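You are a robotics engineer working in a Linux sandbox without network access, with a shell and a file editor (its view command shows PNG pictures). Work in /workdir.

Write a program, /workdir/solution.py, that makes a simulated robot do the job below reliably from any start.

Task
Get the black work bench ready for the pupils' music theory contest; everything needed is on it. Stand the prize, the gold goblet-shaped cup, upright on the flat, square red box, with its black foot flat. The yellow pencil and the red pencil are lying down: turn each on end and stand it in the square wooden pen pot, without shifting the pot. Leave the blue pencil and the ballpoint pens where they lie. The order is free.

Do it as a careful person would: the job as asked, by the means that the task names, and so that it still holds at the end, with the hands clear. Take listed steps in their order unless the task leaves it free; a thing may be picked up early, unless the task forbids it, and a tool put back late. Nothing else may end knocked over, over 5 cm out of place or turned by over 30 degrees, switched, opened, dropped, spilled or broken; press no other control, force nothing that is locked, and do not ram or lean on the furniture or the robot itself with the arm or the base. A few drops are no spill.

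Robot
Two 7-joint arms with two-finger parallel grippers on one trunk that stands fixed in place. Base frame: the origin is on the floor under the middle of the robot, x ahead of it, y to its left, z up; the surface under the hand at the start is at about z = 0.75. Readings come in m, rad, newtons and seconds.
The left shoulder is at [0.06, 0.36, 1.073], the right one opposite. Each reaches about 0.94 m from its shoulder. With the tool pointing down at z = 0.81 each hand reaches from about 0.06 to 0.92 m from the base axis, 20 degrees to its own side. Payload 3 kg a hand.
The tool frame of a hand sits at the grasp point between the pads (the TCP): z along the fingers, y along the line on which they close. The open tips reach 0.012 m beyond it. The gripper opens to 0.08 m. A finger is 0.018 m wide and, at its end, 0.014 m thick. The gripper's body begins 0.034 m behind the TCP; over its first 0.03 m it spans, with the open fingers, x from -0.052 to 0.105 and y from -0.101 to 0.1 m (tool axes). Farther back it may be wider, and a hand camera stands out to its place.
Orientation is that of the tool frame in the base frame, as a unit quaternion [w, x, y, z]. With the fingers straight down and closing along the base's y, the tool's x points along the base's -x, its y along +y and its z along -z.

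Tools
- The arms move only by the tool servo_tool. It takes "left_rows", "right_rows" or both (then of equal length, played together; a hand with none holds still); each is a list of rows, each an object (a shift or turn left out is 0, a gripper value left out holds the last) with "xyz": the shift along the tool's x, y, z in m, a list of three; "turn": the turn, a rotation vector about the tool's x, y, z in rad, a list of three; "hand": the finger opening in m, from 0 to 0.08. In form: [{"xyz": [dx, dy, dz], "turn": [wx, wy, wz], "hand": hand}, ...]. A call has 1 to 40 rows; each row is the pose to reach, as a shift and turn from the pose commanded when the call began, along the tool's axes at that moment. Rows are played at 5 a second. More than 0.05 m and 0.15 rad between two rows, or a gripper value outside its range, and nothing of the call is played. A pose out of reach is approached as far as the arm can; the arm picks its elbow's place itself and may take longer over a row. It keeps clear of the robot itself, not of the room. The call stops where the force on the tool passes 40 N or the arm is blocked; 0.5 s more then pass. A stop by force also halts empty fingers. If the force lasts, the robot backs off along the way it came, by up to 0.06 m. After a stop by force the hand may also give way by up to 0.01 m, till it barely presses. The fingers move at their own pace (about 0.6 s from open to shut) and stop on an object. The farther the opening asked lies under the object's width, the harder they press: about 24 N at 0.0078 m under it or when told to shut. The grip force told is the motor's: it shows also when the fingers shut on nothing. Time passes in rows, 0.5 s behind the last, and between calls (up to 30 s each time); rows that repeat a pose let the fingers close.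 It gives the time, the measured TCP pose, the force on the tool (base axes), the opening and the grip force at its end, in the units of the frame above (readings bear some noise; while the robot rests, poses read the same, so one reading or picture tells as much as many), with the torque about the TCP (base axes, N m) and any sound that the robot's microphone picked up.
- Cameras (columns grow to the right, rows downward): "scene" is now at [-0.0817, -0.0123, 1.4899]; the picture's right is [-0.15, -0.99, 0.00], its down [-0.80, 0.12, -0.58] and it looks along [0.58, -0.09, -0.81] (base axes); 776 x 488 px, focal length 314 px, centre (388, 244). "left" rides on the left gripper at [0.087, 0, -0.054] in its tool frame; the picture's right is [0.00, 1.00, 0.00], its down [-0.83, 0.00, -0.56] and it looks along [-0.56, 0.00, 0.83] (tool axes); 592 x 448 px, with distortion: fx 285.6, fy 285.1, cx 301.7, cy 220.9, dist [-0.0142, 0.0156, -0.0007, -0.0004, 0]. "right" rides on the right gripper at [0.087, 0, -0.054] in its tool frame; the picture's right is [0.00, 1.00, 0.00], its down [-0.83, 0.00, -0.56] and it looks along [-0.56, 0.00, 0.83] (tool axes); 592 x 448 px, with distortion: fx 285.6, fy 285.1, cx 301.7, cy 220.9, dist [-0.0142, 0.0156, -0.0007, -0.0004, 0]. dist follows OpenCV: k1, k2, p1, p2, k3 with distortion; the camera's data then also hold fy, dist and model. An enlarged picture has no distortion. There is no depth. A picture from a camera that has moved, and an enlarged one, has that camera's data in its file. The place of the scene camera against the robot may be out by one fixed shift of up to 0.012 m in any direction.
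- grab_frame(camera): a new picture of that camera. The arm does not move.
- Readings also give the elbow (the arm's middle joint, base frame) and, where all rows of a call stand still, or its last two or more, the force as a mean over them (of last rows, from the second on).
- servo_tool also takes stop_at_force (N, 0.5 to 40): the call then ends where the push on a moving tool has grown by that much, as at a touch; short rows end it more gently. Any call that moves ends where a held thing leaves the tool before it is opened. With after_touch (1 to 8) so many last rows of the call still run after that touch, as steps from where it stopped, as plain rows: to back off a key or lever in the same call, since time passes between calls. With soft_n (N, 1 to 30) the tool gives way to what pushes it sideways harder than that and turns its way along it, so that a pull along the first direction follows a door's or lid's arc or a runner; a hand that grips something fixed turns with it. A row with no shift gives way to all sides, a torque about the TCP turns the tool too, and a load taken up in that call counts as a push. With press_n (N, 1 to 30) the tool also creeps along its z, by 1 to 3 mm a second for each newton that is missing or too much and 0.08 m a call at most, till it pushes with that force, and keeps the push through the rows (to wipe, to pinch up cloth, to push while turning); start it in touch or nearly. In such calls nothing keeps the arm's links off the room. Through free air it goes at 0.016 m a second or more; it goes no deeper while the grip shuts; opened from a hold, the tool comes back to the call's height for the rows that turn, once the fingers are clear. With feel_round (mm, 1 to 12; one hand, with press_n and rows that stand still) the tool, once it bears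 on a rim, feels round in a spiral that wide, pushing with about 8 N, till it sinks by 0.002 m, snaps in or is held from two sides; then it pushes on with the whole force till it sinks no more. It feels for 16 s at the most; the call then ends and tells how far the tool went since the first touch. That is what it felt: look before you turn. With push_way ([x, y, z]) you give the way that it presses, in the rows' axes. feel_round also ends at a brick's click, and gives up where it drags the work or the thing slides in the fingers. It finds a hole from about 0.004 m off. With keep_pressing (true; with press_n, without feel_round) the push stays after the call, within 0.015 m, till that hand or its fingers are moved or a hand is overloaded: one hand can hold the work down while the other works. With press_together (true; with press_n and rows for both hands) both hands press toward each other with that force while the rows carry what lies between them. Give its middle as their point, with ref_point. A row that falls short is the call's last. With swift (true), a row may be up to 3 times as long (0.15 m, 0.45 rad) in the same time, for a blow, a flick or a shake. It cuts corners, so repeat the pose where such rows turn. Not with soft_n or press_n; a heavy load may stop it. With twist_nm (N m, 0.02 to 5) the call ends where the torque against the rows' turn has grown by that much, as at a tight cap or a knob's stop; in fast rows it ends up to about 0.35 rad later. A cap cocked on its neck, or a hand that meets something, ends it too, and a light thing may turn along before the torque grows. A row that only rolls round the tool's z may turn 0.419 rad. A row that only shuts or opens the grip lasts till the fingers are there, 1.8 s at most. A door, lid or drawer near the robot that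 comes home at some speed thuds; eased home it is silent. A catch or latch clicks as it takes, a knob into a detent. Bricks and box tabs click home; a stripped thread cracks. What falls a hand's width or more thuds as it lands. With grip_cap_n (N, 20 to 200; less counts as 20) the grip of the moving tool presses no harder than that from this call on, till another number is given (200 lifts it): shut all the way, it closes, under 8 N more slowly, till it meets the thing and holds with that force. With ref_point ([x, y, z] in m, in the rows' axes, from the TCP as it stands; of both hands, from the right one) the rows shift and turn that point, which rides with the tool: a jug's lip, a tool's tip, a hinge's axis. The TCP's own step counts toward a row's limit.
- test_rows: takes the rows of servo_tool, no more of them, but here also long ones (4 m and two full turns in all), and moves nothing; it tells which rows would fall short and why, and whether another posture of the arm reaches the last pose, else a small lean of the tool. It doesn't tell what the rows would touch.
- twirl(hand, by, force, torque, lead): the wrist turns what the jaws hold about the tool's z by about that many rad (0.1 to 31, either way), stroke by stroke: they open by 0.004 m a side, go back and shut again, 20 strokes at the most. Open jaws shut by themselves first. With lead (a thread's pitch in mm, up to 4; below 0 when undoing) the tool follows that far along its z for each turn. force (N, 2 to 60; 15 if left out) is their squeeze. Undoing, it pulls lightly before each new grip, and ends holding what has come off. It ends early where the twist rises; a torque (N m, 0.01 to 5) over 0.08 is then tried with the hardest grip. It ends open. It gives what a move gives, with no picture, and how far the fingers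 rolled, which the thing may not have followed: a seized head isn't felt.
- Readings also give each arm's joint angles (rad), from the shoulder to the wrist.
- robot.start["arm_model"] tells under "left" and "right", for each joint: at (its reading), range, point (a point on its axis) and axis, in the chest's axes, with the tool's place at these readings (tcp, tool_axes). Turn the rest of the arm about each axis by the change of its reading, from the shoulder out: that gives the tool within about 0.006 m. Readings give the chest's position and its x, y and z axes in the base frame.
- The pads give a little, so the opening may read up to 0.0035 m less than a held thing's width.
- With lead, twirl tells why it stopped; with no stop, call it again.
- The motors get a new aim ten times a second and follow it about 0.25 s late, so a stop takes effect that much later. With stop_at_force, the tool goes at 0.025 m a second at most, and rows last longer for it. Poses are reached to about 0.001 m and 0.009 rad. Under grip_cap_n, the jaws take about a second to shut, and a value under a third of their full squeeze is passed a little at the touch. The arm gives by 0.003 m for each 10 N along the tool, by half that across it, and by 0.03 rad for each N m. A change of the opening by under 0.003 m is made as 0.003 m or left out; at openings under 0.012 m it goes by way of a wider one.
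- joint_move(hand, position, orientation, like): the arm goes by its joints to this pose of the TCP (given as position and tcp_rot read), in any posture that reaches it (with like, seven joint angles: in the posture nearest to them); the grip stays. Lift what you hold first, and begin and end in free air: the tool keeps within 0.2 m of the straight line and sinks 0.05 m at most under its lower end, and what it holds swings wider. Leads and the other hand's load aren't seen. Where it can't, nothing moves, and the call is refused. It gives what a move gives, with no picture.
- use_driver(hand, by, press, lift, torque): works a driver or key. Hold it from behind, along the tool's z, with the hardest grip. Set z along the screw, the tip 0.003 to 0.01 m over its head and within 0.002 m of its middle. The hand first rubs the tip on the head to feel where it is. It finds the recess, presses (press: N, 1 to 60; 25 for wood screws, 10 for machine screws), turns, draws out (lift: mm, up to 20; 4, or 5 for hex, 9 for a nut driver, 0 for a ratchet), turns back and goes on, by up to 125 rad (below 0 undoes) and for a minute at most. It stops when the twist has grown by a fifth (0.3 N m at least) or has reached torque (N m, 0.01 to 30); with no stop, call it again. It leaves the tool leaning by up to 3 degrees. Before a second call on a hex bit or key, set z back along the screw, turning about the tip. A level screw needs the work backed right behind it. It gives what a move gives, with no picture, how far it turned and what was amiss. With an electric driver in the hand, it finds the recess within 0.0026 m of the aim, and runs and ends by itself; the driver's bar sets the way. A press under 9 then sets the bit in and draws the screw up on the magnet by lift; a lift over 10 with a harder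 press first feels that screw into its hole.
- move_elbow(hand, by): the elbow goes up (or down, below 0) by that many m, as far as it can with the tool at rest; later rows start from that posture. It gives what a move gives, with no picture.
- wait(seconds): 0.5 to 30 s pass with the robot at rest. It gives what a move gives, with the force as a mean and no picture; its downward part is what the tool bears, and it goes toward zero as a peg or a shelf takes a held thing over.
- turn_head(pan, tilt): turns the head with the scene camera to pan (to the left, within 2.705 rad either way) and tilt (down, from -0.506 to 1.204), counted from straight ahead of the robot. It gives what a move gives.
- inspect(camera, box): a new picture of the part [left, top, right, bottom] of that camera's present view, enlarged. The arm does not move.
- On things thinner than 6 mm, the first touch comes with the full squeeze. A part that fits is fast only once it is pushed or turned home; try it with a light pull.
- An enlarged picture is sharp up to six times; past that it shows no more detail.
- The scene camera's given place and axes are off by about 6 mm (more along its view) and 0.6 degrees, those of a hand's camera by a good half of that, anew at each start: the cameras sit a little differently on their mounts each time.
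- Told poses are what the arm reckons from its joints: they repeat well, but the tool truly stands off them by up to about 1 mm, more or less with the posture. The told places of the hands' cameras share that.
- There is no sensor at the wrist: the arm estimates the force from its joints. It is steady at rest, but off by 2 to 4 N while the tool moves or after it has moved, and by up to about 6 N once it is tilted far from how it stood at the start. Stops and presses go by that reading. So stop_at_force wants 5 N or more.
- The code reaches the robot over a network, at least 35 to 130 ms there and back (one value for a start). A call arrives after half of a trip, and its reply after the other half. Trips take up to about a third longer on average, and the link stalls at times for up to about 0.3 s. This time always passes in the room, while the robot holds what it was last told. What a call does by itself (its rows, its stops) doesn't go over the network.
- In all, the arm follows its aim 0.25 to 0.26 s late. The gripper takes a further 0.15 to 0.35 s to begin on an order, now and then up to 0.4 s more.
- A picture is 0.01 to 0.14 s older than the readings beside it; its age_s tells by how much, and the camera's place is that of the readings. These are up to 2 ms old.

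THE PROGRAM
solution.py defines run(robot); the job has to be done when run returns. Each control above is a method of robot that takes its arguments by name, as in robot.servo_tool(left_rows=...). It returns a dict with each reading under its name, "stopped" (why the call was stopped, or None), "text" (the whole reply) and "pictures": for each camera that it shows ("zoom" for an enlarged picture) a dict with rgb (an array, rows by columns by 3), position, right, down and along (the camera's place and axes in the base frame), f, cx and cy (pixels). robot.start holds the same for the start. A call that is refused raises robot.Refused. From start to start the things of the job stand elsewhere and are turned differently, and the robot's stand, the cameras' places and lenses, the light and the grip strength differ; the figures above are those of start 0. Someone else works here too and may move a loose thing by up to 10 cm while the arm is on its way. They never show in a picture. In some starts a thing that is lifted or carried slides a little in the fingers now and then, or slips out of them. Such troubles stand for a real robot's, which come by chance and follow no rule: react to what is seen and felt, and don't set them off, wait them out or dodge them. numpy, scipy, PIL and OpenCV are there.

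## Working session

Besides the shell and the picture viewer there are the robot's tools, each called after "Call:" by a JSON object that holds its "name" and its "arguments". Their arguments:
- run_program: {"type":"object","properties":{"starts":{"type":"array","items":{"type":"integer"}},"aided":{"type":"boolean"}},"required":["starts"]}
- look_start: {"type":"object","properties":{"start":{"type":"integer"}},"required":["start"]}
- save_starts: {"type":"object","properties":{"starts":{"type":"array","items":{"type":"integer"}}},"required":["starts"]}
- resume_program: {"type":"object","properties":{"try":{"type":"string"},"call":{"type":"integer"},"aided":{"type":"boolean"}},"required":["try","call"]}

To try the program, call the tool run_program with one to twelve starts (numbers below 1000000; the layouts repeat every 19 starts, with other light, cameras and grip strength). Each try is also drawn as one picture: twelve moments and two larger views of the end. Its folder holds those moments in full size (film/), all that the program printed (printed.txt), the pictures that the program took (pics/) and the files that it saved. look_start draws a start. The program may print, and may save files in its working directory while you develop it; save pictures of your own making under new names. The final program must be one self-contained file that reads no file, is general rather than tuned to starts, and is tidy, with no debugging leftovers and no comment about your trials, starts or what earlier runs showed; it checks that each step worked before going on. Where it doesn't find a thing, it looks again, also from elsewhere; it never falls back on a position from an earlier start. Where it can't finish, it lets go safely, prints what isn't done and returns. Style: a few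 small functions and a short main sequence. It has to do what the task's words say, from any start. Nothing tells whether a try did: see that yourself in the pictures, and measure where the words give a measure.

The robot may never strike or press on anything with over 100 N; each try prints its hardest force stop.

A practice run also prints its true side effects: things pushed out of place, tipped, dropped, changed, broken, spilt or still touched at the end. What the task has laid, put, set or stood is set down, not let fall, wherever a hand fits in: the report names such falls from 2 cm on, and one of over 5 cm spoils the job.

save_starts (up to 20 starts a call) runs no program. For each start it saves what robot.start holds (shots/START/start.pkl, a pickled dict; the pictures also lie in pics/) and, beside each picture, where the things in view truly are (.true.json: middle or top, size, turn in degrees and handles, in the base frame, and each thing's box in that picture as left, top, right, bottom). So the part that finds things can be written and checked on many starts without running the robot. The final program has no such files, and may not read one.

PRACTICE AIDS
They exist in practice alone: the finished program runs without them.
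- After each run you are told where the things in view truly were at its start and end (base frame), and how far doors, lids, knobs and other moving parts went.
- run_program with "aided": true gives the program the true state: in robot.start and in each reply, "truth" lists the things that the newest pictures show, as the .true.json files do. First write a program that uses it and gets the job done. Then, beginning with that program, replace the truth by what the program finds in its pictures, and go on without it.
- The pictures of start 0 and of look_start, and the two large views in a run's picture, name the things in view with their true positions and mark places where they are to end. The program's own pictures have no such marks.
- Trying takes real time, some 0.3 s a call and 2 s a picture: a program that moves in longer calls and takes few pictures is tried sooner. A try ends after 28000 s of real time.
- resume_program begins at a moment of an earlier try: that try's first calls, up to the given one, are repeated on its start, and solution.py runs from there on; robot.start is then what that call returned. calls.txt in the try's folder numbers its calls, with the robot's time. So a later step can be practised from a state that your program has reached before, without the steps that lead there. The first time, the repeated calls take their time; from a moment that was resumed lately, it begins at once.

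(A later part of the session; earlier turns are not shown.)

View /tmp/blue_a.png

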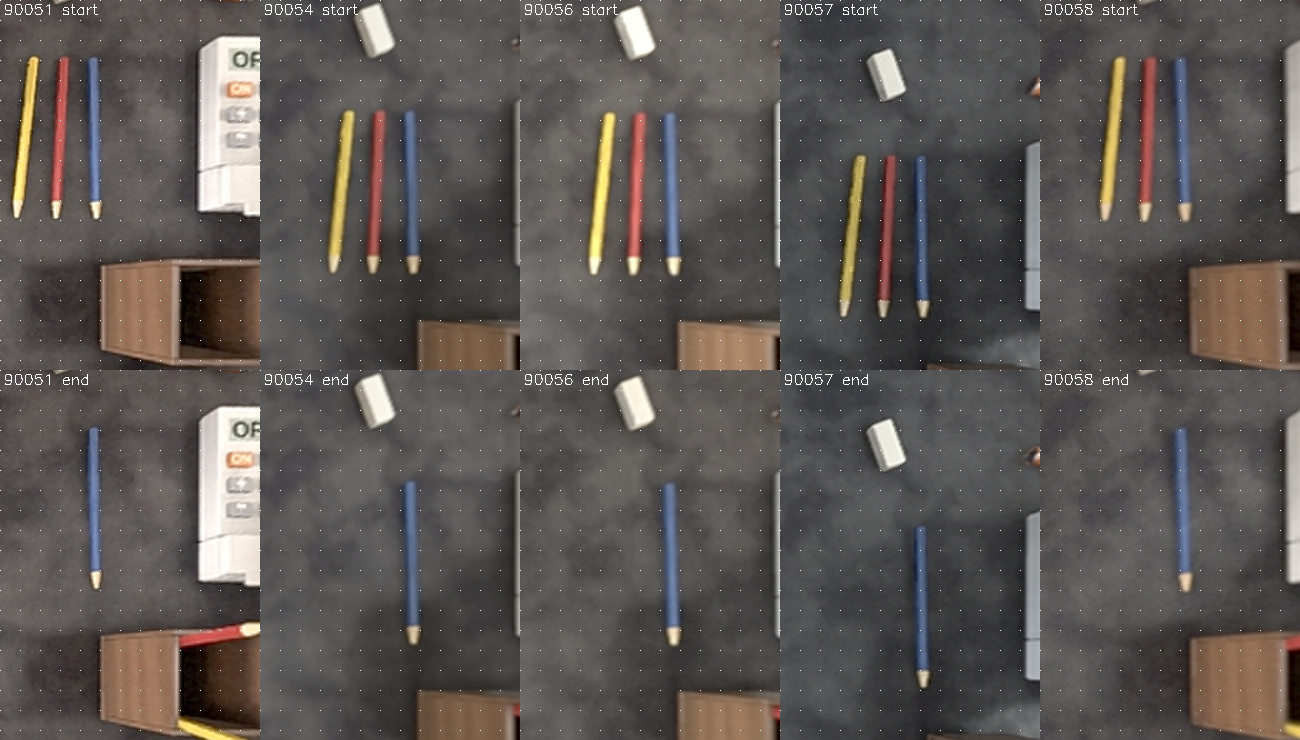

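View /tmp/blue_b.png

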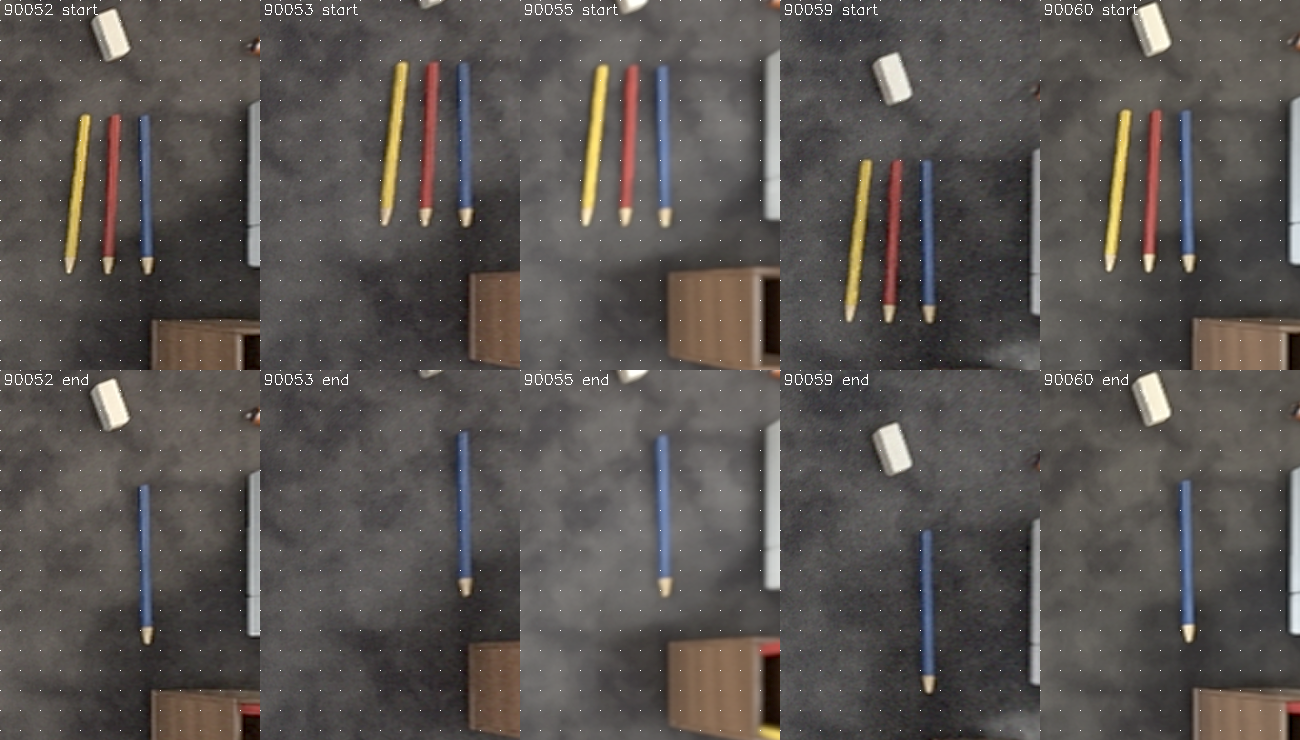

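View /workdir/runs/068_start90051/film.png

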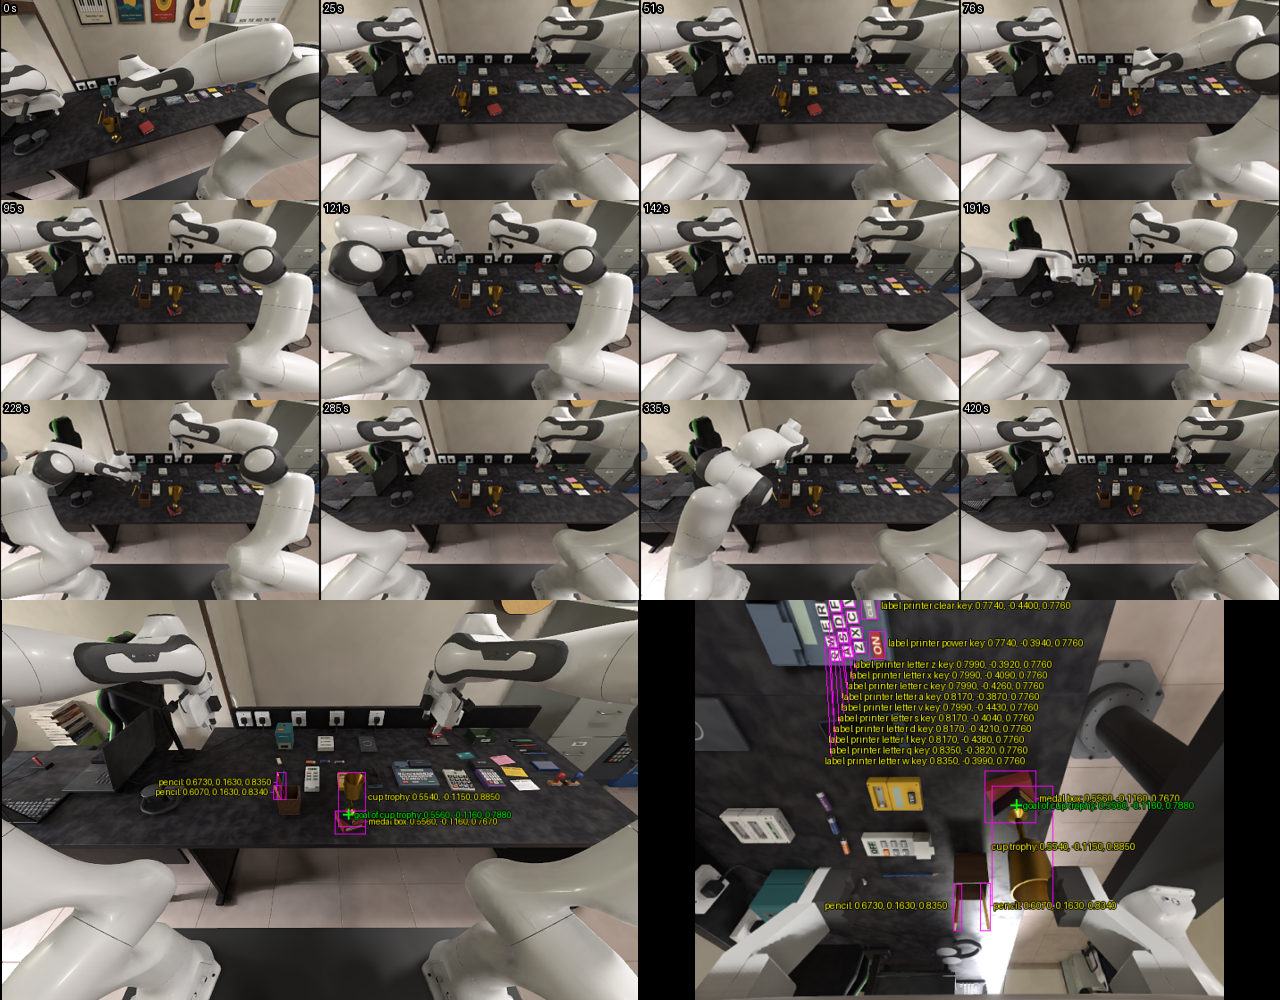

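View /workdir/runs/068_start90056/film.png

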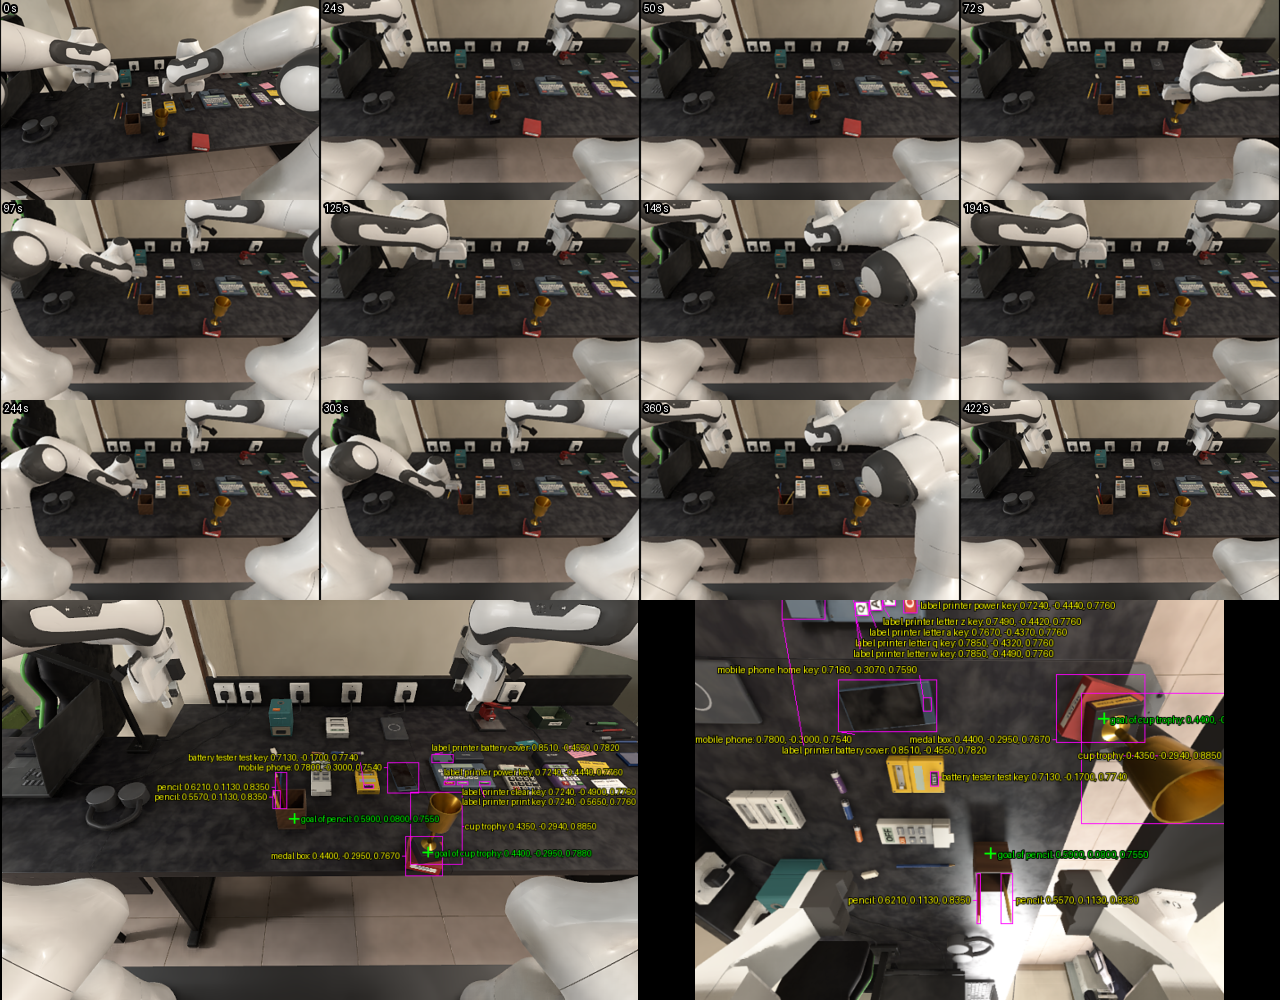

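```bash
cd /workdir && for p in "left the tool" "no longer fits" "has room and is in reach" "All in place" "Not in place"; do echo "$p: $(cat runs/06[78]_*/printed.txt | grep -c "$p") times in $(grep -l "$p" runs/06[78]_*/printed.txt | wc -l) tries"; done; cat runs/06[78]_*/printed.txt | sed 's/row [0-9]*/row N/' | sort | uniq -c; grep -nE "open\(|pickle|truth|imwrite|savefig|np\.load|np\.save" solution.py; python3 -m py_compile solution.py && echo compiled
```

```text
left the tool: 8 times in 4 tries
no longer fits: 8 times in 8 tries
has room and is in reach: 3 times in 3 tries
All in place: 20 times in 20 tries
Not in place: 0 times in 0 tries
     20 All in place.
      3 While placing the red pencil: no grasp on the red pencil has room and is in reach
      2 While placing the red pencil: stopped in row N (left hand): the held thing left the tool; the commanded pose is now the measured one
      3 While placing the red pencil: the planned grasp no longer fits the red pencil
      6 While placing the yellow pencil: stopped in row N (left hand): the held thing left the tool; the commanded pose is now the measured one
      5 While placing the yellow pencil: the planned grasp no longer fits the yellow pencil
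compiled
```

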